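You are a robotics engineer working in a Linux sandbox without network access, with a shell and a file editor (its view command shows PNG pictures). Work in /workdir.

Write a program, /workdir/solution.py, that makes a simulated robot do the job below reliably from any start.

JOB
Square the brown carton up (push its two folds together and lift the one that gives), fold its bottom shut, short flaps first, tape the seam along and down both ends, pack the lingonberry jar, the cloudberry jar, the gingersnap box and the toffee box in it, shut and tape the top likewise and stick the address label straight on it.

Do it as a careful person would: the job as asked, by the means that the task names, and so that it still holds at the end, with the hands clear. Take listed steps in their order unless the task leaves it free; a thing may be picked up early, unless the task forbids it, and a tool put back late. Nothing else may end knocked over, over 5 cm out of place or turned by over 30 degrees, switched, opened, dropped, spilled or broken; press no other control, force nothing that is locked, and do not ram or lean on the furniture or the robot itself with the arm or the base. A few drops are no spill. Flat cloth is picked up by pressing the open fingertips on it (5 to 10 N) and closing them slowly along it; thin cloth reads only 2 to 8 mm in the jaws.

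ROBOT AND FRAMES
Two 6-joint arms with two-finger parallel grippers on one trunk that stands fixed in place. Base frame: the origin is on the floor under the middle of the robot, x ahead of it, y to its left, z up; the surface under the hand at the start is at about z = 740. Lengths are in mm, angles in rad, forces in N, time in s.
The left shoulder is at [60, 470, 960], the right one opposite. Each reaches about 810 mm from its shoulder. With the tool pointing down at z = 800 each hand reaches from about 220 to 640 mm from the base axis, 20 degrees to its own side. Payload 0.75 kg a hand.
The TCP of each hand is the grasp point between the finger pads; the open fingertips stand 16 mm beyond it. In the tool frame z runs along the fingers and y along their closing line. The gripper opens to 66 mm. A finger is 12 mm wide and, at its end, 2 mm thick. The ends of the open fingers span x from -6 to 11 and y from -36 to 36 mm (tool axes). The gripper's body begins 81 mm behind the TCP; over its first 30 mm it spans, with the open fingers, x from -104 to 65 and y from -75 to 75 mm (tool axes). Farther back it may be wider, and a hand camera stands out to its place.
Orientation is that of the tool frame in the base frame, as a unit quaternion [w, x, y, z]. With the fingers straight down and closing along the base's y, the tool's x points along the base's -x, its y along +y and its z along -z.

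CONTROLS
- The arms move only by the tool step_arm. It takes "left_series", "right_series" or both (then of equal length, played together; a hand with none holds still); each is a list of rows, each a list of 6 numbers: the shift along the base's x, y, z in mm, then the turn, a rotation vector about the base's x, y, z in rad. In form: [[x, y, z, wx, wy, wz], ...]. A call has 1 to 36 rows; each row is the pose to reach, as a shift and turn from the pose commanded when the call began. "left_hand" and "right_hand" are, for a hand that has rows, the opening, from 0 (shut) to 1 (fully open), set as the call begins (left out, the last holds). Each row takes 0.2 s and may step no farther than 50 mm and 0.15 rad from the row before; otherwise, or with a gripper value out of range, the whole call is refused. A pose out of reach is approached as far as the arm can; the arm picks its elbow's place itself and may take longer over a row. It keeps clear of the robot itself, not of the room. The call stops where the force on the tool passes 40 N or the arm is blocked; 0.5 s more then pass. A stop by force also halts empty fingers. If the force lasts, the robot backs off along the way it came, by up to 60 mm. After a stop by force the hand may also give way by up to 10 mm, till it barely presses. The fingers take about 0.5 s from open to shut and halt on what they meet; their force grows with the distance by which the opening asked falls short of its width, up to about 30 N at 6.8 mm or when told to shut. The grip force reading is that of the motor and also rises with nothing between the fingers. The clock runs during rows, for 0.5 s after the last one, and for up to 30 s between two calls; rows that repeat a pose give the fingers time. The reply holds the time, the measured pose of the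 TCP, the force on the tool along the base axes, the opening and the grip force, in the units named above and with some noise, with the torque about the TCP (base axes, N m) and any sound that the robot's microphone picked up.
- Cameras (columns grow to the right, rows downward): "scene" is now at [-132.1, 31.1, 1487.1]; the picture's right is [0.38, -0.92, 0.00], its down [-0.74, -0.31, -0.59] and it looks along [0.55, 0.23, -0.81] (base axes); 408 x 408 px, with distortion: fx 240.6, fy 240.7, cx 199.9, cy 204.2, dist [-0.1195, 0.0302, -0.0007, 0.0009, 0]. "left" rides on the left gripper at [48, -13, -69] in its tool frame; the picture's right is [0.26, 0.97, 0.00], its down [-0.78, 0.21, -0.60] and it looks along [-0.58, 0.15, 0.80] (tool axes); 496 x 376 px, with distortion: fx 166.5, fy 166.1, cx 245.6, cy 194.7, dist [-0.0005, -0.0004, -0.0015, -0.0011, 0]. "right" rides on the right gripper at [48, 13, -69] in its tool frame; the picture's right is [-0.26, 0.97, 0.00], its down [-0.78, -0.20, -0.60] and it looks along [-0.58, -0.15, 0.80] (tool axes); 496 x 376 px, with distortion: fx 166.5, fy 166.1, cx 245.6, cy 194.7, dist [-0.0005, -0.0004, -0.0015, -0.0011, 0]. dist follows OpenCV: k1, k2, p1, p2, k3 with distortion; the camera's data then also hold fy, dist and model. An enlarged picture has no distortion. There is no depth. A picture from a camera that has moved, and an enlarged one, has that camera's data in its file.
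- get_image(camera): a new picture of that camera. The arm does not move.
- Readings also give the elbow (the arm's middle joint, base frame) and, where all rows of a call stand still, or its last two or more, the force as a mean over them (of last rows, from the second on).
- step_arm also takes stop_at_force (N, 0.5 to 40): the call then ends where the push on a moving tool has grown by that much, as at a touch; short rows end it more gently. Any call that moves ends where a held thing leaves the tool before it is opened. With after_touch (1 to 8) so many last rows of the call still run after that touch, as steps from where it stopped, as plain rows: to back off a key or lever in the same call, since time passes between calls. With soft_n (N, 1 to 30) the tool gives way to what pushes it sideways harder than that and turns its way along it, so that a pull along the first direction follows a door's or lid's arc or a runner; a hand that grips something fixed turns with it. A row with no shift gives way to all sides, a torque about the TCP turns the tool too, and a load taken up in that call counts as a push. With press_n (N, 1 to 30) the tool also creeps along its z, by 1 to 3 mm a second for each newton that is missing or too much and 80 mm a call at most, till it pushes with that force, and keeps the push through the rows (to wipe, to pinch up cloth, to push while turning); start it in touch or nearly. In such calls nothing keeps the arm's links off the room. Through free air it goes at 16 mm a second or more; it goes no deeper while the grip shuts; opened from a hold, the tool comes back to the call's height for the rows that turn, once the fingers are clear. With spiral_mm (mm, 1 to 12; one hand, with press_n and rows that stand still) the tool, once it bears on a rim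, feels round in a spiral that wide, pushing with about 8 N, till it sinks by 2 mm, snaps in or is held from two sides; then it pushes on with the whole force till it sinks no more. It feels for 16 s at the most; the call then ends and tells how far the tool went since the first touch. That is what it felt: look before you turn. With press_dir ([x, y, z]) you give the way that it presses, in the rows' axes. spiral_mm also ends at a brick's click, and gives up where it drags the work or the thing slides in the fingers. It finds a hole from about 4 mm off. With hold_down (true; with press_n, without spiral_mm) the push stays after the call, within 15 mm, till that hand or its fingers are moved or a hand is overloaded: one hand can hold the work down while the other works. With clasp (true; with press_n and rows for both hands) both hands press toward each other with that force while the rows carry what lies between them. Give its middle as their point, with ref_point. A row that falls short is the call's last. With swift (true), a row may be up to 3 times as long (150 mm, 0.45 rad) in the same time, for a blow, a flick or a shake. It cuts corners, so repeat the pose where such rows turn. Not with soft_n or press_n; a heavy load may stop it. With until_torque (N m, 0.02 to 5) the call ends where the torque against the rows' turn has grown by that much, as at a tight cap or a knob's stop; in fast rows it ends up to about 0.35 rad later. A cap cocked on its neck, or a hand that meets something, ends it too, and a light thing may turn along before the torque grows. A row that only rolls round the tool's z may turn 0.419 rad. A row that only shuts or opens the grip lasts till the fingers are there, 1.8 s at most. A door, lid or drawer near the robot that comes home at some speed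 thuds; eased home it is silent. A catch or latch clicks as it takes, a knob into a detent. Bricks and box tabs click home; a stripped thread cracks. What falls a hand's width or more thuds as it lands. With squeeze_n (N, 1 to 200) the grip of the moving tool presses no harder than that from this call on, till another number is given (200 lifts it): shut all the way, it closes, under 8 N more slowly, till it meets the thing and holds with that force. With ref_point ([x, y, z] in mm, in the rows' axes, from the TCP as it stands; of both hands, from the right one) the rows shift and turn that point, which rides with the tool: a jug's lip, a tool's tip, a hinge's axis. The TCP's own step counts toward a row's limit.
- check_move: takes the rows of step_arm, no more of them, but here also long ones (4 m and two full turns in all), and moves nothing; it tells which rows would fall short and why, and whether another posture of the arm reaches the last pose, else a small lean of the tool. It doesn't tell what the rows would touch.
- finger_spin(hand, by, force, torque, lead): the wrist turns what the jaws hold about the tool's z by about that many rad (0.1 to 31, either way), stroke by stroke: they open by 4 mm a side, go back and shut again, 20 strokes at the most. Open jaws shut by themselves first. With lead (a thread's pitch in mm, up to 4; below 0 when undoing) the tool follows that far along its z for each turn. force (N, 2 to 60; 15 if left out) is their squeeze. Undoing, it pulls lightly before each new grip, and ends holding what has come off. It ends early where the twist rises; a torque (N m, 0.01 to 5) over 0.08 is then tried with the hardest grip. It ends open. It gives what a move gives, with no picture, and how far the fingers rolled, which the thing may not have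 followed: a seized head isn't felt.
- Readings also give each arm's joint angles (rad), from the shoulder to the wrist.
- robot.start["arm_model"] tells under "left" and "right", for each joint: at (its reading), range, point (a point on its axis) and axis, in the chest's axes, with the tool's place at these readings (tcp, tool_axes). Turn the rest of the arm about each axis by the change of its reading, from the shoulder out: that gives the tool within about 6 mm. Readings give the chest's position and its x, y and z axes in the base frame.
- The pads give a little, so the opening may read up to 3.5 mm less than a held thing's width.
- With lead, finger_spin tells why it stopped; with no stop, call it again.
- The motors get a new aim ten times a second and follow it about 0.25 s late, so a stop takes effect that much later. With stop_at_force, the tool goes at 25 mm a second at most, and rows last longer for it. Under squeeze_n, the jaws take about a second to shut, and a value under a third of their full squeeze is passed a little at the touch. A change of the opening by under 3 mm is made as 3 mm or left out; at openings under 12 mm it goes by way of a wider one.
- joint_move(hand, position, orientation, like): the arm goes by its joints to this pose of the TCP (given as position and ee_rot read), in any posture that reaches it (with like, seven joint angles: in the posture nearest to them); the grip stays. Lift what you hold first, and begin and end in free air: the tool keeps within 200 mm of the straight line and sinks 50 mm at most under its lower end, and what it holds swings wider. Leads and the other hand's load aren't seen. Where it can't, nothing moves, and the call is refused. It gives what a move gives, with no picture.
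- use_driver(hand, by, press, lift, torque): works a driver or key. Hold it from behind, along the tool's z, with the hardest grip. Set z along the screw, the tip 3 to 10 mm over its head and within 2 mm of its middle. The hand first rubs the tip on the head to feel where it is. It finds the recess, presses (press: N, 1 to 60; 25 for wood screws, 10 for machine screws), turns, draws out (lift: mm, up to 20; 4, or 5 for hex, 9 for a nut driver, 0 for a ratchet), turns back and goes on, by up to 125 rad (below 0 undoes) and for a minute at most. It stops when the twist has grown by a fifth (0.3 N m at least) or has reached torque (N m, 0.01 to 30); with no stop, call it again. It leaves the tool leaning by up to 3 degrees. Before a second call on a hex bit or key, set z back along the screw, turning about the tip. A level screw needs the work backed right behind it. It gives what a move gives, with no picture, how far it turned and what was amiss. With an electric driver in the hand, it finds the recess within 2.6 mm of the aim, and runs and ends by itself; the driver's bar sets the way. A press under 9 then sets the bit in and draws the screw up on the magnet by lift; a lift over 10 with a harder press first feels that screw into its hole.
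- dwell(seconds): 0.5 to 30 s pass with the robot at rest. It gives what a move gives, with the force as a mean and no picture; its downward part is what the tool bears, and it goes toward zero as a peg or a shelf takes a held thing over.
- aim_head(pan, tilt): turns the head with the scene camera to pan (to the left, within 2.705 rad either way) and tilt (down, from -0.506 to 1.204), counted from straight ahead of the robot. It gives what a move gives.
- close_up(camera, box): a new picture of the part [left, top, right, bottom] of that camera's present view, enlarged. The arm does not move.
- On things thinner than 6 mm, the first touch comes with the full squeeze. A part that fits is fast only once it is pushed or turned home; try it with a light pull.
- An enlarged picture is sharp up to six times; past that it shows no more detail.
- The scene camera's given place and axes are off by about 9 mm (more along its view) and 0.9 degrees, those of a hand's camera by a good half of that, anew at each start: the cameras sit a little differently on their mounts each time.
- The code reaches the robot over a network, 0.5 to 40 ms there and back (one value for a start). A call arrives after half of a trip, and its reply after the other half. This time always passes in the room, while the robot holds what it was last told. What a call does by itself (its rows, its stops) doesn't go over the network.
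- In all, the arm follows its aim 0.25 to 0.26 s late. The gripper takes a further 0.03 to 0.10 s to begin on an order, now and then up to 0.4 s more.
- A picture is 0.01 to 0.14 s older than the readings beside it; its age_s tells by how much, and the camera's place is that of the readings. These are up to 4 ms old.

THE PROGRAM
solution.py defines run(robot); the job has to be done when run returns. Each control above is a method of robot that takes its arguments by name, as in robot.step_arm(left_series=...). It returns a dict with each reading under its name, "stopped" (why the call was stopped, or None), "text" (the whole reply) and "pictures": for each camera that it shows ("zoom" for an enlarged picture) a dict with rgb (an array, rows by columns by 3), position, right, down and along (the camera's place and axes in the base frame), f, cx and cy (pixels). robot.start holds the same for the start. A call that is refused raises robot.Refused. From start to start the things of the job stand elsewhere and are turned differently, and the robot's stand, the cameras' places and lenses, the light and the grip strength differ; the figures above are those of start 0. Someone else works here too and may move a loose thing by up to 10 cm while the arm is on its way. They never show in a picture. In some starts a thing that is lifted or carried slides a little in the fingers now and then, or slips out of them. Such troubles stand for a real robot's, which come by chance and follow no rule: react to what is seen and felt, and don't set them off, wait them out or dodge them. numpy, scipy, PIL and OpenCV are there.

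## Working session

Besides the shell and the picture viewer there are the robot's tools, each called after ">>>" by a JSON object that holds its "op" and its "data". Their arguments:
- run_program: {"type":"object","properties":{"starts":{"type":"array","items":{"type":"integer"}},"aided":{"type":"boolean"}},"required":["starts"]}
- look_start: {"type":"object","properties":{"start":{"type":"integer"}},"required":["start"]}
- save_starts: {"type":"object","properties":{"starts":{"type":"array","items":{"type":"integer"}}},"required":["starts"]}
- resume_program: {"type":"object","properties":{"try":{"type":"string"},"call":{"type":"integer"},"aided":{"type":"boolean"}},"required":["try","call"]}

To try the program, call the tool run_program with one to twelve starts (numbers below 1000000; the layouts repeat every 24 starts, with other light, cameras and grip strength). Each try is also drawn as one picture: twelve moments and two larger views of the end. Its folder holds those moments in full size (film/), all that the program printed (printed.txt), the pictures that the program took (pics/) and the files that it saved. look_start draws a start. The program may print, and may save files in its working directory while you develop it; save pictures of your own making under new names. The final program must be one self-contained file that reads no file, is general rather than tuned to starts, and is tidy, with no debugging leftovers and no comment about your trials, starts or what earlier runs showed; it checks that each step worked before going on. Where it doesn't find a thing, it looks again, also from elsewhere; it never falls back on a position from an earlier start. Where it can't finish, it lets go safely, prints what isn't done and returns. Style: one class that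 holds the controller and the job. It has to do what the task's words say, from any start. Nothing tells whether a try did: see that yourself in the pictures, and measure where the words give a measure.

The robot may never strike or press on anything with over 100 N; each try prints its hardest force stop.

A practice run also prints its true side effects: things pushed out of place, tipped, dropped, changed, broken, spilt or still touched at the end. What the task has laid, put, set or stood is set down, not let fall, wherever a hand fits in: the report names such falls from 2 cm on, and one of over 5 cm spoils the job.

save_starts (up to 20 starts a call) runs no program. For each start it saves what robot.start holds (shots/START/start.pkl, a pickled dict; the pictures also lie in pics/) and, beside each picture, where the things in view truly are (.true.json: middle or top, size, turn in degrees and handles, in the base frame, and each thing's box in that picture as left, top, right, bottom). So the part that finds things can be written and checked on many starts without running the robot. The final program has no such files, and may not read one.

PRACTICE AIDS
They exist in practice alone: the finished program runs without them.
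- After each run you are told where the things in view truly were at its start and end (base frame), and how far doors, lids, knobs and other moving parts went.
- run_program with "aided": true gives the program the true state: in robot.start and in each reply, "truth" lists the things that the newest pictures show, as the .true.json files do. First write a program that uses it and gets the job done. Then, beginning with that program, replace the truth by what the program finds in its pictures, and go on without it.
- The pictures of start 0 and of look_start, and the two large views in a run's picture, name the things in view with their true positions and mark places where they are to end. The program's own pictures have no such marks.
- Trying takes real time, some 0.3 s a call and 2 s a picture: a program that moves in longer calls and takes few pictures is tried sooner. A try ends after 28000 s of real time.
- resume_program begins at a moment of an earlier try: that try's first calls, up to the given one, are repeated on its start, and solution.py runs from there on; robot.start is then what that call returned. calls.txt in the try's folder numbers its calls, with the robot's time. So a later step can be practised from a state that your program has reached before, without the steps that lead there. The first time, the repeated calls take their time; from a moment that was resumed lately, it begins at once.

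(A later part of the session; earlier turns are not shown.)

```bash
cd /workdir/dev; cat c1_motion.py c3_plan.py
```

```text
class Motion:
    SAG = vec(0, -3.9, -1.8, -12, -3, 0) / 1000           # rad for each N m of the arm's weight
    RUB = vec(2.4, 9.0, 8.3, 2.8, 4.1, 3.1) / 1000        # rad that a joint trails its command
    GIVE = vec(5.5, 4.2, 2.6, 11, 9, 60) / 1000           # rad for each N m of a load
    RUB_LOADED = vec(0, 1.5, 0, 0, 0, 0) / 1000           # and more for each N m

    def init_motion(self, robot):
        self.robot = robot
        self.reading = robot.start
        self.joint_error = {h: np.zeros(6) for h in HANDS}
        self.mount_error = {c: np.zeros(6) for c in HANDS + ('scene',)}
        self.aim, self.sent, self.slack, self.trim = {}, {}, {}, {}
        self.grasp = None
        self.push = {}
        self.opening = {h: 66.0 for h in HANDS}
        self.held = {h: [] for h in HANDS}
        self.world, self.things, self.wood = {'board': []}, {}, {}
        for hand in HANDS:
            self.restart(hand)
            self.resync(hand)

    # ------------------------------------------------------------------ arms

    def call(self, name, **arguments):
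        reply = getattr(self.robot, name)(**arguments)
        if 'left_position' in reply:
            self.reading = reply
        return reply

    def heard(self):
        return ' '.join(line for line in self.reading['text'].splitlines() if line.startswith('heard'))

    def read_joints(self, hand):
        return np.delete(np.array(self.reading[hand + '_joint angles'], float), 2)

    def joints(self, hand):
        return self.read_joints(hand) + self.joint_error[hand]

    def pose(self, hand):
        return forward(hand, self.joints(hand))

    def aimed(self, hand):
        return forward(hand, self.aim[hand])

    def width(self, hand):
        return self.reading[hand + '_gripper_width']

    def restart(self, hand):
        """Take the arm's present pose as the commanded one."""
        self.aim[hand] = self.joints(hand)
        self.sent[hand] = self.read_joints(hand)
        self.slack[hand] = np.zeros(6)
        self.trim[hand] = np.zeros(6)

    def resync(self, hand):
        """In free air: reckon the commanded pose anew from the reading."""
        self.aim[hand] = self.joints(hand)
        self.trim[hand] = np.zeros(6)
        self.sent[hand] = self.order(hand, self.aim[hand])

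    def order(self, hand, q):
        """The joint command that brings the soft, rubbing joints to the true angles q."""
        self.slack[hand] = np.clip(self.slack[hand] + (q - self.aim[hand]) / 0.002, -1, 1)
        self.trim[hand] = self.trim[hand] * np.exp(-np.abs(q - self.aim[hand]) / 0.08)
        self.aim[hand] = q
        weight = arm_weight(hand, q)
        order = q - self.joint_error[hand] + self.SAG * weight + self.trim[hand]
        if hand == 'right' and self.grasp is not None:
            order = order + self.GIVE * joint_torques(*joint_axes(hand, q), within(forward(hand, q), self.grasp)[0], 4.0 * UP)
        if hand in self.push:
            order = order + self.GIVE * joint_torques(*joint_axes(hand, q), *within(forward(hand, q), self.push[hand]))
        return order + self.slack[hand] * (self.RUB + self.RUB_LOADED * np.abs(weight))

    def send(self, orders, grips=None, **options):
        """Play lists of joint commands; says whether the arms went through without a stop."""
        hands = list(orders)
        self.opening.update(grips or {})
        last = {h: self.sent[h] for h in hands}
        rows = []
        for step in zip(*orders.values()):
            step = dict(zip(hands, step))
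            parts = max(self.row_count(h, last[h], step[h]) for h in hands)
            rows += [{h: last[h] + (step[h] - last[h]) * (k + 1) / parts for h in hands} for k in range(parts)]
            last = step
        while rows:
            series = {h: [] for h in hands}
            begin = {h: forward(h, self.sent[h]) for h in hands}
            count = 0
            for row in rows[:36]:
                poses = {h: forward(h, row[h]) for h in hands}
                turns = {h: turn_of(poses[h][1] @ begin[h][1].T) for h in hands}
                if max(np.linalg.norm(t) for t in turns.values()) > 2.8:
                    break
                for h in hands:
                    series[h].append([float(v) for v in (*(poses[h][0] - begin[h][0]), *turns[h])])
                count += 1
            arguments = {h + '_series': series[h] for h in hands}
            arguments.update({h + '_hand': float(np.clip(w / 66.0, 0, 1)) for h, w in (grips or {}).items()})
            if self.call('step_arm', **arguments, **options)['stopped']:
                for h in hands:
                    self.restart(h)
                return False
            self.sent.update(rows[count - 1])
            rows = rows[count:]
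            if any(f'{h} hand out of reach' in self.reading['text'] and np.abs(self.sent[h] - self.read_joints(h)).max() > 0.1 for h in hands):
                for h in hands:
                    self.resync(h)
                return False
        return True

    @staticmethod
    def row_count(hand, q0, q1):
        p, r = forward(hand, np.linspace(q0, q1, 7))
        turns = turn_of(r[1:] @ np.swapaxes(r[:-1], 1, 2))
        return max(1, math.ceil(6 * max(np.linalg.norm(np.diff(p, axis=0), axis=1).max() / 46,
                                        np.linalg.norm(turns, axis=1).max() / 0.138)))

    def play(self, tracks, grips=None, rest=0, **options):
        """Play lists of true joint angles, one list a hand; the shorter list waits at its end."""
        length = max(len(t) for t in tracks.values()) + rest
        return self.send({h: [self.order(h, t[min(i, len(t) - 1)]) for i in range(length)] for h, t in tracks.items()}, grips, **options)

    def leap(self, hand, q):
        """Go by the joints, which is the only sure way through the straight wrist."""
        orders = np.linspace(self.sent[hand], self.order(hand, q), 7)[1:]
        position, axes = forward(hand, orders[-1])
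        try:
            went = not self.call('joint_move', hand=hand, position=position.tolist(), like=np.insert(orders[-1], 2, 0).tolist(),
                                 orientation=np.roll(Rotation.from_matrix(axes).as_quat(), 1).tolist())['stopped']
            self.sent[hand] = orders[-1]
        except self.robot.Refused:
            went = self.send({hand: list(orders)})
        if not went or np.abs(self.joints(hand) - q).max() > 0.15:
            self.resync(hand)
            return False
        return True

    def trace(self, paths, stride=20.0, swing=0.09):
        """Joint tracks along straight lines through poses (position, axes), the hands in step."""
        tracks = {}
        for hand, poses in subdivide({h: [self.aimed(h), *p] for h, p in paths.items()}, stride, swing).items():
            track, room = inverse(hand, *poses, np.sign(self.aim[hand][4]))
            if room[1:].min() < min(-11, room[0] - 1) or np.abs(np.diff(track, axis=0)).max() > 1.2:
                raise Failed(f'the {hand} hand cannot reach {np.round(paths[hand][-1][0])}')
            tracks[hand] = list(track[1:])
        return tracks

    def follow(self, paths, stride=20.0, swing=0.09, grips=None, **options):
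        """Go along straight lines through poses. The joints' friction can feign a push, so one stop is passed over."""
        tracks = self.trace(paths, stride, swing)
        if not self.play(tracks, grips, **options):
            done = int(np.argmin(sum(np.abs(np.array(t) - self.aim[h]).sum(axis=1) for h, t in tracks.items())))
            if not self.play({h: t[done:] for h, t in tracks.items()}, grips, **options):
                raise Failed(f'the {" or the ".join(paths)} hand is held up')

    def grip(self, grips, rows=3, **options):
        return self.send({h: [self.sent[h]] * rows for h in grips}, grips, **options)

    def bear(self, forces):
        """Let the fingertips press with about these forces, which turn with the hands, from now on; None ends it."""
        for hand, force in forces.items():
            self.push.pop(hand, None)
            if force is not None:
                self.push[hand] = TIP * UP, self.aimed(hand)[1].T @ force
        return self.send({h: list(np.linspace(self.sent[h], self.order(h, self.aim[h]), 6)[1:]) for h in forces})

    def lag(self, hand):
        """How far the TCP is behind its aim."""
        return self.aimed(hand)[0] - self.pose(hand)[0]

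    def take_in(self, hand, part):
        """In free air: put a part of the lag down to the commanded pose, which is known only by reckoning."""
        position, axes = forward(hand, self.sent[hand])
        twist = turn_of(self.pose(hand)[1] @ self.aimed(hand)[1].T)
        axes = turn(part * twist * (np.linalg.norm(twist) > 0.025)) @ axes
        self.sent[hand] = inverse(hand, position - part * self.lag(hand), axes, np.sign(self.sent[hand][4]))[0]

    def settle(self, *hands, within=1.5):
        """In free air: take out what is left between aim and reading."""
        for _ in range(2):
            orders = {}
            for h in hands:
                miss = self.aim[h] - self.joints(h)
                if np.linalg.norm(self.lag(h)) > within or np.abs(miss).max() > 0.015 * within:
                    moving = np.abs(miss) > 0.002
                    self.trim[h] = self.trim[h] + np.where(moving, 0.8 * miss, 0)
                    self.slack[h] = np.where(moving, np.sign(miss), self.slack[h])
                    orders[h] = list(np.linspace(self.sent[h], self.order(h, self.aim[h]), 5)[1:])
            if orders:
                self.send(orders)

    # --------------------------------------------------------------- cameras

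    def corrected(self, camera, picture, q=None, joint_error=None, mount=None):
        """A picture with its camera's true place."""
        mount = self.mount_error[camera] if mount is None else mount
        if camera == 'scene':
            axes = np.column_stack([picture['right'], picture['down'], picture['along']])
            return displaced(picture, picture['position'] + axes @ mount[:3], axes @ turn(mount[3:]) @ axes.T)
        q = self.read_joints(camera) if q is None else q
        joint_error = self.joint_error[camera] if joint_error is None else joint_error
        (p0, r0), (p1, r1) = forward(camera, q), forward(camera, q + joint_error)
        return displaced(picture, p1 + r1 @ (r0.T @ (picture['position'] - p0) + mount[:3]), r1 @ turn(mount[3:]) @ r0.T)

    def picture(self, camera):
        return self.call('get_image', camera=camera)['pictures'][camera]

    def enlarged(self, camera, box):
        return self.call('close_up', camera=camera, box=[int(round(v)) for v in box])['pictures']['zoom']


class Planner:
    BODY = [block((-300, -640, 0), (178, 640, 838))] + [block((-90, y - 110, 800), (135, y + 110, 1000)) for y in (-470, 470)]
    PALM = [block((-38, -76, -101), (19, 76, -76)), block((-115, -22, -141), (-38, 22, -95)),
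            block((19, -30, -92), (65, 30, -72)), block((-32, -38, -137), (24, 38, -101)),
            block((-28, -30, -225), (28, 30, -137))]
    FOREARM = [block((-30, -32, -28), (290, 32, 28))]
    PALM_SKIN, FOREARM_SKIN = skin(PALM, 26), skin(FOREARM, 45)

    # -------------------------------------------------------------- planning

    @staticmethod
    def finger_points(opening):
        """Points on the fingers, and which of them belong to the tips."""
        points = []
        for z in (16, 4, -8, -21, -34, -48, -62, -76):
            low, high = np.interp(z, (-57, 16), (-27, -2)), np.interp(z, (-57, 16), (27, 11))
            for y in (opening / 2, min(76, opening / 2 + 3 + 0.466 * (16 - z))):
                points += [(x, s * y, z) for x in (low, high) for s in (1, -1)]
        points = np.array(points)
        return points, points[:, 2] > -25

    def arm_boxes(self, hand, q, opening=None, held=None):
        elbow, _, upper, fore, _, _ = arm_frames(hand, q)
        half = (self.opening[hand] if opening is None else opening) / 2
        fingers = [block((-13, -half - 14, -10), (16, half + 14, 16)), block((-27, -half - 38, -76), (27, half + 38, -10))]
        return (placed(forward(hand, q), self.PALM + fingers + (self.held[hand] if held is None else held))
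                + placed((elbow, fore), [block((-35, -35, -32), (300, 35, 32))])
                + placed((shoulder_of(hand), upper), [block((-35, -50, 0), (80, 50, 330))]))

    def obstacles(self, *without):
        return self.BODY + [b for name, boxes in self.world.items() if name not in without for b in boxes]

    def clearance(self, hand, track, avoid, touch=None, opening=None, held=None):
        """The arm's least distance from the boxes and the table at each posture.
        With `touch`, the fingertips and what they hold may meet those boxes and the table."""
        elbow, wrist, upper, fore, _, axes = arm_frames(hand, np.asarray(track))
        ahead = np.cross(upper[..., 1], UP)
        fingers, tips = self.finger_points(self.opening[hand] if opening is None else opening)
        held = self.held[hand] if held is None else held
        ends = np.concatenate([fingers[tips]] + ([skin(held, 24)] if held else []))
        turned = np.swapaxes(axes, 1, 2)
        origin = (wrist + 200 * axes[..., 2])[:, None]
        body = origin + np.concatenate([fingers[~tips], self.PALM_SKIN]) @ turned
        ends = origin + ends @ turned
        forearm = elbow[:, None] + self.FOREARM_SKIN @ np.swapaxes(fore, 1, 2)
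        strict = avoid + list(touch or ())
        least = np.min([gaps(body, strict), gaps(forearm, strict), body[..., 2].min(axis=1) - TABLE,
                        gaps(ends, avoid), np.einsum('ij,ij->i', wrist - shoulder_of(hand), ahead) - 70], axis=0)
        edges = rims(avoid)                                 # a sheet may pass between the points on the arm
        edges = edges[edges[:, 2] > TABLE + 50]
        if len(edges):
            least = np.min([least, gaps((edges - origin) @ axes, self.PALM), gaps((edges - elbow[:, None]) @ fore, self.FOREARM)], axis=0)
        if hand == 'right' and self.grasp is not None:      # the gun would swivel in a steep hand
            least = np.minimum(least, 300 * (0.66 - np.abs(axes[:, 2, 2])))
        return least if touch is not None else np.minimum(least, ends[..., 2].min(axis=1) - TABLE)

    def rate(self, paths, avoid, touch=None, openings=None, held=None, beat=-np.inf, bends=None, kink=-1.0):
        """How well the hands can follow their poses: the least room (mm) to limits and obstacles, and the tracks.
        The wrists have to stay bent by `kink`."""
        openings, held, score, tracks = openings or {}, held or {}, 40.0, {}
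        options = {}
        for hand, poses in subdivide(paths, 30, 0.17).items():
            options[hand] = []
            for bend in (bends[hand],) if bends else (1, -1):
                track, room = inverse(hand, *poses, bend)
                room = room.min() - 60 * max(0.0, np.abs(np.diff(track, axis=0)).max() - 0.5) - 4 * (bend < 0)
                room = min(room, 80 * (np.abs(track[:, 4]).min() - kink))
                options[hand].append((room, bend, track))
            score = min(score, max(options[hand])[0])
        for hand, found in options.items():
            if score <= beat:
                return score, None
            tracks[hand] = max(found)[2]
            score = min(score, self.clearance(hand, tracks[hand], avoid, touch, openings.get(hand), held.get(hand)).min())
        if len(tracks) == 2 and score > beat:
            for k in np.unique(np.linspace(0, len(tracks['left']) - 1, 6).astype(int)):
                right = self.arm_boxes('right', tracks['right'][k], openings.get('right'), held.get('right'))
                score = min(score, 12 + self.clearance('left', tracks['left'][k:k + 1], [], right, openings.get('left'), []).min())
        return score, tracks

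    def choose(self, variants, avoid, touch=None, enough=20.0, beat=-np.inf, **options):
        """The best of (key, paths) pairs, or the first with enough room: its room, key, paths and tracks.
        Hands that don't depend on each other come with their own (key, path) pairs; a tuple holds groups of variants."""
        best = (beat, None, None, None)
        if isinstance(variants, tuple):
            for group in variants:
                if best[0] < enough:
                    best = max(best, self.choose(group, avoid, touch, enough, best[0], **options), key=lambda b: b[0])
            return best
        if isinstance(variants, dict):
            found = {}
            for hand, own in variants.items():
                found[hand] = self.choose(((key, {hand: path}) for key, path in own), avoid, touch, enough, beat, **options)
                if found[hand][2] is None:
                    return best
            variants = [({h: f[1] for h, f in found.items()}, {h: f[2][h] for h, f in found.items()})]
        for key, paths in variants:
            score, tracks = self.rate(paths, avoid, touch, beat=best[0] + 0.5, **options)
            if score > best[0] + 0.5:
                best = (score, key, paths, tracks)
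                if score >= enough:
                    break
        return best

    def free_way(self, hand, goal, avoid, opening):
        """Postures from the arm's present one to `goal` between which it is clear of everything."""
        for options in ((28, 1.5, 0), (16, 1.5, 0), (22, 4, 250), (12, 8, 400), (6, 14, 800)):
            way = self.search_way(hand, goal, avoid, opening, *options)
            if way is not None:
                return way
        raise Failed(f'the {hand} arm finds no free way')

    def search_way(self, hand, goal, avoid, opening, margin, give, tries):
        start = self.aim[hand]
        ends = self.clearance(hand, [start, goal], avoid, opening=opening)
        ends = np.minimum(np.maximum(ends - give, np.minimum(ends - 1.5, 1)), margin)
        tips = forward(hand, np.array([start, goal]))[0]

        def clear(a, b):
            way = np.linspace(a, b, 2 + int(np.abs((b - a) * (1.3, 1.3, 1, 0.5, 0.6, 0.4)).sum() / 0.04))
            away = np.linalg.norm(forward(hand, way)[0][:, None] - tips, axis=2)
            need = np.minimum((ends + np.maximum(away - 15, 0) * margin / 200).min(axis=1), margin)
            for part in (slice(None, None, 5), slice(None)):
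                if (self.clearance(hand, way[part], avoid, opening=opening) < need[part]).any():
                    return False
            return True

        def exits(q):
            """Postures just above or behind one."""
            pose, found = forward(hand, q), [q]
            for up, back in ((50, 0), (0, 60), (60, 60), (130, 0), (130, 90), (220, 40)):
                near, room = inverse(hand, *raised(backed(pose, back), up), np.sign(q[4]))
                if room > 0 and np.abs(near - q).max() < 1.2:
                    found.append(near)
            found += [q + vec(0, -lift, 0, 0, 0, 0) for lift in (0.2, 0.45, 0.8) if q[1] - lift > -1.2]
            return [e for e in found if e is q or clear(q, e)]

        def length(way):
            return np.abs(np.diff(way, axis=0) * (1.3, 1.3, 1, 0.5, 0.6, 0.5)).max(axis=1).sum() + 0.03 * len(way)

        def nearest(tree, q):
            return tree[np.argmin(np.linalg.norm((np.array([branch[-1] for branch in tree]) - q) * (1.3, 1.3, 1, 0.5, 0.6, 0.4), axis=1))]

        if clear(start, goal):
            return [goal]
        first, last = exits(start), exits(goal)
        for way in sorted(([start, a, b, goal] for a in first for b in last), key=length):
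            if clear(way[1], way[2]):
                return way[1:]
        random = np.random.default_rng(tries)
        trees = [[start, q] for q in first], [[goal, q] for q in last]
        for attempt in range(tries):
            own, other = trees[attempt % 2], trees[1 - attempt % 2]
            target = (start + goal) / 2 + vec(0, -0.35, -0.2, 0, 0, 0) + random.normal(size=6) * (0.5, 0.35, 0.45, 1, 0.9, 0.6)
            target = np.clip(target, JOINT_RANGE[:, 0] + 0.2, JOINT_RANGE[:, 1] - 0.2)
            branch = nearest(own, target)
            q = branch[-1] + (target - branch[-1]) * min(1, 0.6 / length([branch[-1], target]))
            if clear(branch[-1], q):
                own.append(branch + [q])
                if clear(q, nearest(other, q)[-1]):
                    way = (own[-1] + nearest(other, q)[::-1])[::1 - 2 * (attempt % 2)]
                    kept = [0]
                    while kept[-1] < len(way) - 1:
                        kept.append(next(k for k in range(len(way) - 1, 0, -1) if k == kept[-1] + 1 or clear(way[kept[-1]], way[k])))
                    return [way[k] for k in kept[1:]]
        return None

    def sweep(self, hand, way, pace):
        """A track through postures, easing in and out."""
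        way = np.array([self.aim[hand], *way])
        fine = np.concatenate([way[:1]] + [np.linspace(a, b, 25)[1:] for a, b in zip(way, way[1:])])
        p, r = forward(hand, fine)
        steps = np.max([np.linalg.norm(np.diff(p, axis=0), axis=1) / 42, np.abs(np.diff(fine, axis=0)).max(axis=1) / 0.14,
                        np.linalg.norm(turn_of(r[1:] @ np.swapaxes(r[:-1], 1, 2)), axis=1) / 0.125], axis=0)
        rows = np.r_[0, np.cumsum(steps + 1e-6)] / pace
        marks = np.r_[np.linspace(0, rows[-1], math.ceil(rows[-1]) + 1)[1:-1], rows[-1] - min(0.3, rows[-1] / 3), rows[-1]]
        return list(np.column_stack([np.interp(marks, rows, fine[:, j]) for j in range(6)]))

    def travel(self, goals, grips=None, pace=1.0, without=()):
        """Go to joint angles through free air, both arms at once where they keep clear of each other."""
        grips, avoid = grips or {}, self.obstacles(*without)
        widths = {**self.opening, **grips}
        if len(goals) == 2:
            tracks = {h: self.sweep(h, self.free_way(h, q, avoid, widths[h]), pace) for h, q in goals.items()}
            pairs = [[t[min(k, len(t) - 1)] for t in (tracks['left'], tracks['right'])]
                     for k in range(max(len(t) for t in tracks.values()))]
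            apart = [self.clearance('left', [a], self.arm_boxes('right', b), opening=66)[0] for a, b in pairs]
            bent = all(np.abs(np.array(t)[:, 4]).min() > 0.1 for t in tracks.values())
            if bent and min(apart) >= min(25, apart[0] - 2, apart[-1] - 2) and self.play(tracks, grips):
                return self.arrive(*goals)
        for hand in sorted(goals, key=lambda h: SIDE[h] * forward(h, goals[h])[0][1]):
            others = avoid + self.arm_boxes(OTHER[hand], self.aim[OTHER[hand]])
            for _ in range(3):
                track = self.sweep(hand, self.free_way(hand, goals[hand], others, widths[hand]), pace)
                if self.swing(hand, track, {hand: grips[hand]} if hand in grips else None):
                    break
                self.resync(hand)
            else:
                raise Failed(f'the {hand} arm does not get through')
            self.arrive(hand)

    def swing(self, hand, track, grips):
        for straight, part in itertools.groupby(track[:-1], key=lambda q: abs(q[4]) < 0.22):
            part = list(part)
            after = track[[q is part[-1] for q in track].index(True) + 1]
            if straight and after[4] * self.aim[hand][4] < 0:
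                if not self.leap(hand, after):
                    return False
            elif after is not track[-1]:
                if not self.play({hand: part}, grips):
                    return False
            else:
                return self.play({hand: part + [after]}, grips)
        return self.play({hand: track[-1:]}, grips)

    def arrive(self, *hands):
        for hand in hands:
            if not self.held[hand]:
                self.take_in(hand, 0.8 if np.linalg.norm(self.lag(hand)) > 3 else 0.25)

    def posture(self, hand, pose):
        (q, room), (flipped, other) = inverse(hand, *pose, 1), inverse(hand, *pose, -1)
        if max(room, other) < -11:
            raise Failed(f'the {hand} hand cannot reach {np.round(pose[0])}')
        return q if room > min(0, other - 8) else flipped

    def park(self, *hands, pace=1.0):
        goals = {h: self.posture(h, (vec(300, -520 * SIDE[h], 1090), DOWN)) for h in hands}
        goals = {h: q for h, q in goals.items() if np.abs(q - self.aim[h]).max() > 0.05}
        self.travel(goals, pace=pace)
```

```bash
cd /workdir/dev; cat c8_look.py; d=$(ls -d ../runs/*_start153|tail -1); ls $d; ls $d/pics | sed -n '1,200p' | tr '\n' ' '
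```

```text
def sample(view, image, points):
    """What an image that belongs to a view holds at these points."""
    return cv2.remap(image, project(view, points[:, :3])[None].astype(np.float32), None, cv2.INTER_LINEAR)[0]


def leaning(carton):
    """What may have become of a carton that was to be squared up."""
    return [changed(carton, lean=lean) for lean in (2, 20, 35, 50, 65, 88)]


def open_flaps(carton):
    """The upper flaps whose angles can be seen."""
    if carton['top'] is None or min(carton['upper']) > 75:
        return ()
    return (0, 2) if carton['upper'][0] > 30 else (0, 2, 1, 3)


class Checks:
    PINCH = GUN_PINCH[0], rx(90)        # the gun can slide and swivel in this plane between the jaws
    GUN_EDGES = np.concatenate([circle(40, 8.5, 24.5, 55, 60), circle(40, 8.5, 26, 37.5, 60), polyline((-153, -26, 15), (-153, -10, 15), step=2),
                                *[polyline((-45, y, 13), (-149, y, 13), step=9) for y in (-29, -7)]])

    # ------------------------------------------------------ looking and checking

    def look(self, point, width):
        return self.prepared(self.corrected('scene', self.zoom(point, width)))

    def look_by(self, hand):
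        return self.prepared(self.corrected(hand, self.picture(hand)), hand if hand in self.wood else 'scene')

    def views_from_above(self, point):
        """Pictures from the hands: over a point, and then over the rest of the table."""
        spots = sorted(itertools.product((430,), range(-600, 601, 240)), key=lambda s: abs(s[1] - point[1]))
        for x, y in [(np.clip(point[0], 300, 560), point[1]), *spots]:
            hand = 'left' if y > 0 else 'right'
            with contextlib.suppress(Failed):
                pose = vec(x, y, TABLE + 260), tool(bearing(vec(x, y, 0) - shoulder_of(hand)), 80)
                self.begin({hand: self.posture(hand, pose)}, 66)
                yield self.look_by(hand)

    def set_carton(self, carton):
        self.carton = carton
        self.world['carton'] = carton_boxes(carton)

    def set_grasp(self, grasp):
        self.grasp = grasp
        self.held['right'] = [] if grasp is None else placed(grasp, GUN)

    def see_carton(self, *others):
        """Find the carton, which is about as it is thought to be, or else as in one of the other guesses."""
        guesses, screens, best = [self.carton, *others], self.screens(), (0.43, None)
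        for width, reach, swing in ((450, 40, 12), (800, 170, 40), (1300, 400, 90)):
            view, found = self.look(guesses[0]['frame'][0], width), []
            for guess in guesses:
                found.append(self.fit_carton(view, guess, reach, swing, open_flaps(guess), screens))
                if found[-1][0] > 0.5:
                    break
            score, carton = max(found, key=lambda f: f[0])
            if width > 450 or np.linalg.norm(carton['frame'][0] - guesses[0]['frame'][0]) > 70:
                score, carton = self.fit_carton(self.look(carton['frame'][0], 450), carton, 15, 5, open_flaps(carton), screens)
            self.note_carton(width, score, carton, found)
            best = max(best, (score, carton), key=lambda f: f[0])
            if best[0] > 0.48:
                break
        if best[1] is None:
            raise Failed('the carton is not to be seen')
        self.set_carton(changed(best[1], lean=max(best[1]['lean'], 1.5)))

    def carton_fit(self, view, carton, reach, swing):
        """The score and floor frame of the carton, as far as the arms let it be seen; None if they hide it."""
        edges = carton_edges(carton)
        edges = edges[~hidden(view['position'], edges[:, :3], self.screens() + sheets(carton))]
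        if len(edges) < 50:
            return None
        return self.align([(view, (moved(relative(carton['floor'], (np.zeros(3), np.eye(3))), edges), {}))], carton['floor'], reach, swing)

    def confirm_carton(self):
        """With the hands near the carton, check that it still is where it was seen."""
        view = self.look(self.carton['frame'][0], 520)
        found = self.carton_fit(view, self.carton, 6, 2)
        self.note_confirm(view, found)
        if found and found[0] < 0.3 and self.carton_fit(view, self.carton, 110, 25)[0] > found[0] + 0.1:
            raise Failed('the carton has been moved')

    def has_opened(self):
        view = self.look(self.carton['frame'][0], 450)
        scores = [(self.carton_fit(view, changed(self.carton, lean=lean), (50, 15), 10) or (0,))[0] for lean in (30, 35, 40)]
        self.note_opened(view, scores)
        return max(scores) > 0.41

    def seek(self, view, name, frame, reach):
        """The score and frame of a thing near a frame; a jar isn't sought where the other one stands."""
        twin = self.things.get(ITEMS[5 - ITEMS.index(name)]) if 'jar' in name else None
        if twin:
            lid = project(view, moved(twin, circle(0, 0, 33, 25))[:, :3]).clip(-2000, 2000).astype(np.int32)
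            view = {**view, 'layers': {}, **{k: cv2.fillConvexPoly(view[k].copy(), lid, (0, 0, 0)) for k in ('colours', 'edges')}}
        return self.align([(view, marks_of(name))], frame, reach, 0 if 'jar' in name else min(90, 6 + reach / 3))

    def see(self, name):
        """Look for a thing where it was, then farther round, and then with the hands."""
        def views():
            for width, reach in ((260, 15), (600, 150), (1400, 600)):
                yield self.look(old[0], width + 2 * size), reach
            for view in self.views_from_above(old[0]):
                yield view, 220
            self.park(*HANDS)

        old = self.things.get(name) or (vec(450, 0, TABLE + THINGS[name][0]), rz(THINGS[name][1]))
        size = np.abs(marks_of(name)[0][:, :2]).max()
        for view, reach in views():
            middle = old[0] if reach != 220 else on_level(view, (view['cx'], view['cy']), old[0][2])[0]
            score, frame = self.seek(view, name, (middle, old[1]), reach)
            if name in ITEMS:
                level = TABLE + 8 * (gaps(vec(*frame[0][:2], TABLE + 4)[None, None], self.world['board'])[0] < 0)
                frame = on_level(view, project(view, frame[0]), level + SIZES[name][2] / 2)[0], frame[1]
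            if reach > 15:
                score, frame = self.seek(view if reach == 220 else self.look(frame[0], 260 + 2 * size), name, frame, 12)
            self.note_thing(name, 'see%d' % reach, view, score, frame)
            if score > (0.38 if reach == 15 and np.linalg.norm(frame[0] - old[0]) < 8 else 0.45):
                return self.set_thing(name, frame)
        raise Failed(f'the {name} is not to be seen')

    def confirm(self, name, hand=None, shift=0.0):
        """With a hand near a thing, check that it still is where it was seen; gives the small shift that is left."""
        old, score = self.things[name], 0.0
        if hand:
            view = self.look_by(hand)
            score, frame = self.seek(view, name, old, 10)
            self.note_thing(name, 'confirm', view, score, frame)
            if score > 0.4:
                return frame[0] - old[0]
        view = self.look(old[0], 400)
        there, elsewhere = (self.seek(view, name, old, reach)[0] for reach in (10, 120))
        if max(score, there) < 0.28 or elsewhere > max(0.4, there + 0.1):
            raise Failed(f'the {name} is no longer where it was seen')
        return shift

    def see_grasp(self, from_head=False):
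        """See how the tape gun lies in the hand."""
        if self.width('right') < HANDLE - 8:
            raise Failed('the tape gun has slipped out')
        gun, back = within(self.pose('right'), self.grasp), relative(self.PINCH, (np.zeros(3), np.eye(3)))
        view, edges = self.look_by('right'), moved(back, self.GUN_EDGES)
        points = moved(gun, self.GUN_EDGES)[:, :3]
        shown = (project(view, points).min(axis=1) > 5) & ((points - view['position']) @ view['along'] > 10)
        sights = [(view, (edges[shown], {}))] + ([(self.look(gun[0], 400), (edges, {}))] if from_head else [])
        for swing in (20, 50):
            score, frame = self.align(sights, within(gun, self.PINCH), (16, 10), swing)
            self.note_grasp(score, relative(self.pose('right'), within(frame, back)), view)
            if score > 0.38:
                return self.set_grasp(relative(self.pose('right'), within(frame, back)))
        return None

    def shows_tape(self, view, strip):
        """Whether the points of a strip, in the carton's floor frame, are yellower than the card on its two sides."""
        def hue(y):
            return sample(view, view['colours'], self.carton['floor'][0] + (np.array(strip) + vec(0, y, 0)) @ self.carton['floor'][1].T)[:, 2]

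        gains = np.max([hue(-6), hue(6)], axis=0) - np.median([hue(-52), hue(52)])
        self.note_tape(view, gains)
        return gains.min() > 0.17

    def is_taped(self):
        """Whether the flaps are shut, and the tape lies along the seam and down both ends."""
        top, view = self.carton['top'], self.look(self.carton['frame'][0], 380)
        left, right = ([(x, 0, top - z) for z in (12, 21, 30)] for x in (-END, END))
        if min(self.carton['upper']) < 75 or not (self.shows_tape(view, [(x, 0, top) for x in range(-90, 91, 20)]) and self.shows_tape(view, left)):
            return False
        taped = self.shows_tape(next(self.views_from_above(self.carton['floor'][0] + 225 * self.carton['floor'][1][:, 0])), right)
        self.park(*HANDS)
        return taped

    def is_packed(self, name, view):
        """Whether an item that was let go in the carton shows there, or else nowhere outside it."""
        score = self.seek(view, name, self.things[name], 30)[0]
        self.note_packed(name, score)
        if score < 0.35:
            with contextlib.suppress(Failed):
                self.see(name)
        return (np.abs(relative(self.carton['floor'], self.things[name])[0][:2]) < (100, 70)).all()

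    def feeder_is_bare(self):
        label = self.things['label']
        view = self.look(label[0], 300)
        white = sample(view, self.layer(view, 'white', 2), moved(label, rectangle(-34, -25, 34, 53, 0))).mean()
        self.note_feeder(view, white)
        return white < 0.45

    def find_label(self):
        view = self.look(self.carton['frame'][0], 380)
        marks = rectangle(-57, -38, 57, 38, 0, 8), {'white': rectangle(-53, -34, 53, 34, 0, 20)}
        score, frame = self.align([(view, marks)], within(self.carton['floor'], (vec(0, LABEL_PLACE, UPRIGHT), np.eye(3))), 45, 30)
        self.note_label(view, score, frame)
        return score > 0.45

    def take_stock(self):
        """After a mishap: see where everything is now, and plan anew round what has moved."""
        before = {**self.things, 'carton': self.carton['floor']}
        flat = self.carton['top'] is None and not self.taped
        self.see_carton(*(leaning(self.carton) if flat else [self.with_flaps(a, 0, 2) for a in (0, 48)] + [self.with_flaps(90, *range(4))]))
        for name in ('gun', 'label', *self.unpacked()):
            with contextlib.suppress(Failed):
                self.see(name)
        for name, frame in {**self.things, 'carton': self.carton['floor']}.items():
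            if np.linalg.norm(frame[0] - before[name][0]) > 15:
                self.places = {k: v for k, v in self.places.items() if k == 'gun' or (k != 'flat' and name == 'carton')}
at042.pkl
at055.pkl
at093.pkl
at102.pkl
at118.pkl
at128.pkl
at138.pkl
at153.pkl
at234.pkl
at314.pkl
at403.pkl
at487.pkl
at578.pkl
at660.pkl
calls.txt
d044_confirm.pkl
d055_carton.pkl
d057_confirm.pkl
d084_up.pkl
d093_carton.pkl
d095_confirm.pkl
d102_carton.pkl
d106_confirm.pkl
d118_carton.pkl
d120_confirm.pkl
d128_carton.pkl
d130_confirm.pkl
d138_carton.pkl
d140_confirm.pkl
d153_carton.pkl
d154_thing.pkl
d157_thing.pkl
d159_thing.pkl
d165_grasp2.pkl
d169_confirm.pkl
d174_grasp2.pkl
d204_grasp2.pkl
d217_grasp2.pkl
d222_grasp2.pkl
d229_thing.pkl
d230_carton.pkl
d231_tape.pkl
d233_tape.pkl
d235_thing.pkl
d238_thing.pkl
d240_thing.pkl
d246_grasp2.pkl
d250_confirm.pkl
d255_grasp2.pkl
d284_grasp2.pkl
d297_grasp2.pkl
d302_grasp2.pkl
d309_thing.pkl
d310_carton.pkl
d311_tape.pkl
d313_tape.pkl
d315_thing.pkl
d318_thing.pkl
d320_thing.pkl
d326_grasp2.pkl
d332_confirm.pkl
d337_grasp2.pkl
d373_grasp2.pkl
d386_grasp2.pkl
d391_grasp2.pkl
d398_thing.pkl
d399_carton.pkl
d400_tape.pkl
d402_tape.pkl
d404_thing.pkl
d407_thing.pkl
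d409_thing.pkl
d415_grasp2.pkl
d421_confirm.pkl
d426_grasp2.pkl
d457_grasp2.pkl
d470_grasp2.pkl
d475_grasp2.pkl
d482_thing.pkl
d483_carton.pkl
d484_tape.pkl
d486_tape.pkl
d488_thing.pkl
d491_thing.pkl
d493_thing.pkl
d499_grasp2.pkl
d505_confirm.pkl
d510_grasp2.pkl
d548_grasp2.pkl
d561_grasp2.pkl
d566_grasp2.pkl
d573_thing.pkl
d574_carton.pkl
d575_tape.pkl
d577_tape.pkl
d579_thing.pkl
d582_thing.pkl
d584_thing.pkl
d590_grasp2.pkl
d596_confirm.pkl
d601_grasp2.pkl
d630_grasp2.pkl
d643_grasp2.pkl
d648_grasp2.pkl
d655_thing.pkl
d656_carton.pkl
d657_tape.pkl
d659_tape.pkl
film
film.png
log.txt
pics
printed.txt
s044_confirm.png
s055_carton.png
s057_confirm.png
s084_up.png
s093_carton.png
s095_confirm.png
s102_carton.png
s106_confirm.png
s118_carton.png
s120_confirm.png
s128_carton.png
s130_confirm.png
s138_carton.png
s140_confirm.png
s153_carton.png
s154_thing.png
s157_thing.png
s159_thing.png
s165_grasp2.png
s169_confirm.png
s174_grasp2.png
s204_grasp2.png
s217_grasp2.png
s222_grasp2.png
s229_thing.png
s230_carton.png
s231_tape.png
s233_tape.png
s235_thing.png
s238_thing.png
s240_thing.png
s246_grasp2.png
s250_confirm.png
s255_grasp2.png
s284_grasp2.png
s297_grasp2.png
s302_grasp2.png
s309_thing.png
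s310_carton.png
s311_tape.png
s313_tape.png
s315_thing.png
s318_thing.png
s320_thing.png
s326_grasp2.png
s332_confirm.png
s337_grasp2.png
s373_grasp2.png
s386_grasp2.png
s391_grasp2.png
s398_thing.png
s399_carton.png
s400_tape.png
s402_tape.png
s404_thing.png
s407_thing.png
s409_thing.png
s415_grasp2.png
s421_confirm.png
s426_grasp2.png
s457_grasp2.png
s470_grasp2.png
s475_grasp2.png
s482_thing.png
s483_carton.png
s484_tape.png
s486_tape.png
s488_thing.png
s491_thing.png
s493_thing.png
s499_grasp2.png
s505_confirm.png
s510_grasp2.png
s548_grasp2.png
s561_grasp2.png
s566_grasp2.png
s573_thing.png
s574_carton.png
s575_tape.png
s577_tape.png
s579_thing.png
s582_thing.png
s584_thing.png
s590_grasp2.png
s596_confirm.png
s601_grasp2.png
s630_grasp2.png
s643_grasp2.png
s648_grasp2.png
s655_thing.png
s656_carton.png
s657_tape.png
s659_tape.png
solution.py
trace.pkl
000_left.json 000_left.png 000_right.json 000_right.png 000_scene.json 000_scene.png 003_scene.json 003_scene.png 004_zoom.json 004_zoom.png 005_zoom.json 005_zoom.png 006_zoom.json 006_zoom.png 007_zoom.json 007_zoom.png 010_left.json 010_left.png 011_right.json 011_right.png 013_left.json 013_left.png 014_right.json 014_right.png 017_left.json 017_left.png 018_right.json 018_right.png 020_left.json 020_left.png 021_right.json 021_right.png 024_left.json 024_left.png 025_right.json 025_right.png 028_left.json 028_left.png 029_right.json 029_right.png 031_left.json 031_left.png 032_right.json 032_right.png 036_left.json 036_left.png 037_right.json 037_right.png 041_left.json 041_left.png 042_right.json 042_right.png 046_zoom.json 046_zoom.png 047_zoom.json 047_zoom.png 048_zoom.json 048_zoom.png 049_zoom.json 049_zoom.png 052_zoom.json 052_zoom.png 066_zoom.json 066_zoom.png 068_zoom.json 068_zoom.png 099_zoom.json 099_zoom.png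 111_zoom.json 111_zoom.png 113_zoom.json 113_zoom.png 122_zoom.json 122_zoom.png 126_zoom.json 126_zoom.png 140_zoom.json 140_zoom.png 143_zoom.json 143_zoom.png 152_zoom.json 152_zoom.png 154_zoom.json 154_zoom.png 163_zoom.json 163_zoom.png 166_zoom.json 166_zoom.png 180_zoom.json 180_zoom.png 181_zoom.json 181_zoom.png 185_right.json 185_right.png 187_right.json 187_right.png 188_zoom.json 188_zoom.png 193_right.json 193_right.png 198_zoom.json 198_zoom.png 202_right.json 202_right.png 203_zoom.json 203_zoom.png 236_right.json 236_right.png 250_right.json 250_right.png 256_right.json 256_right.png 264_zoom.json 264_zoom.png 265_zoom.json 265_zoom.png 266_zoom.json 266_zoom.png 268_right.json 268_right.png 270_zoom.json 270_zoom.png 273_right.json 273_right.png 275_right.json 275_right.png 276_zoom.json 276_zoom.png 282_right.json 282_right.png 286_zoom.json 286_zoom.png 291_right.json 291_right.png 292_zoom.json 292_zoom.png 323_right.json 323_right.png 336_right.json 336_right.png 342_right.json 342_right.png 349_zoom.json 349_zoom.png 350_zoom.json 350_zoom.png 351_zoom.json 351_zoom.png 354_right.json 354_right.png 356_zoom.json 356_zoom.png 359_right.json 359_right.png 361_right.json 361_right.png 362_zoom.json 362_zoom.png 367_right.json 367_right.png 374_zoom.json 374_zoom.png 378_right.json 378_right.png 379_zoom.json 379_zoom.png 417_right.json 417_right.png 430_right.json 430_right.png 436_right.json 436_right.png 443_zoom.json 443_zoom.png 444_zoom.json 444_zoom.png 445_zoom.json 445_zoom.png 447_right.json 447_right.png 449_zoom.json 449_zoom.png 452_right.json 452_right.png 454_right.json 454_right.png 455_zoom.json 455_zoom.png 460_right.json 460_right.png 467_zoom.json 467_zoom.png 471_right.json 471_right.png 472_zoom.json 472_zoom.png 504_right.json 504_right.png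 518_right.json 518_right.png 
```

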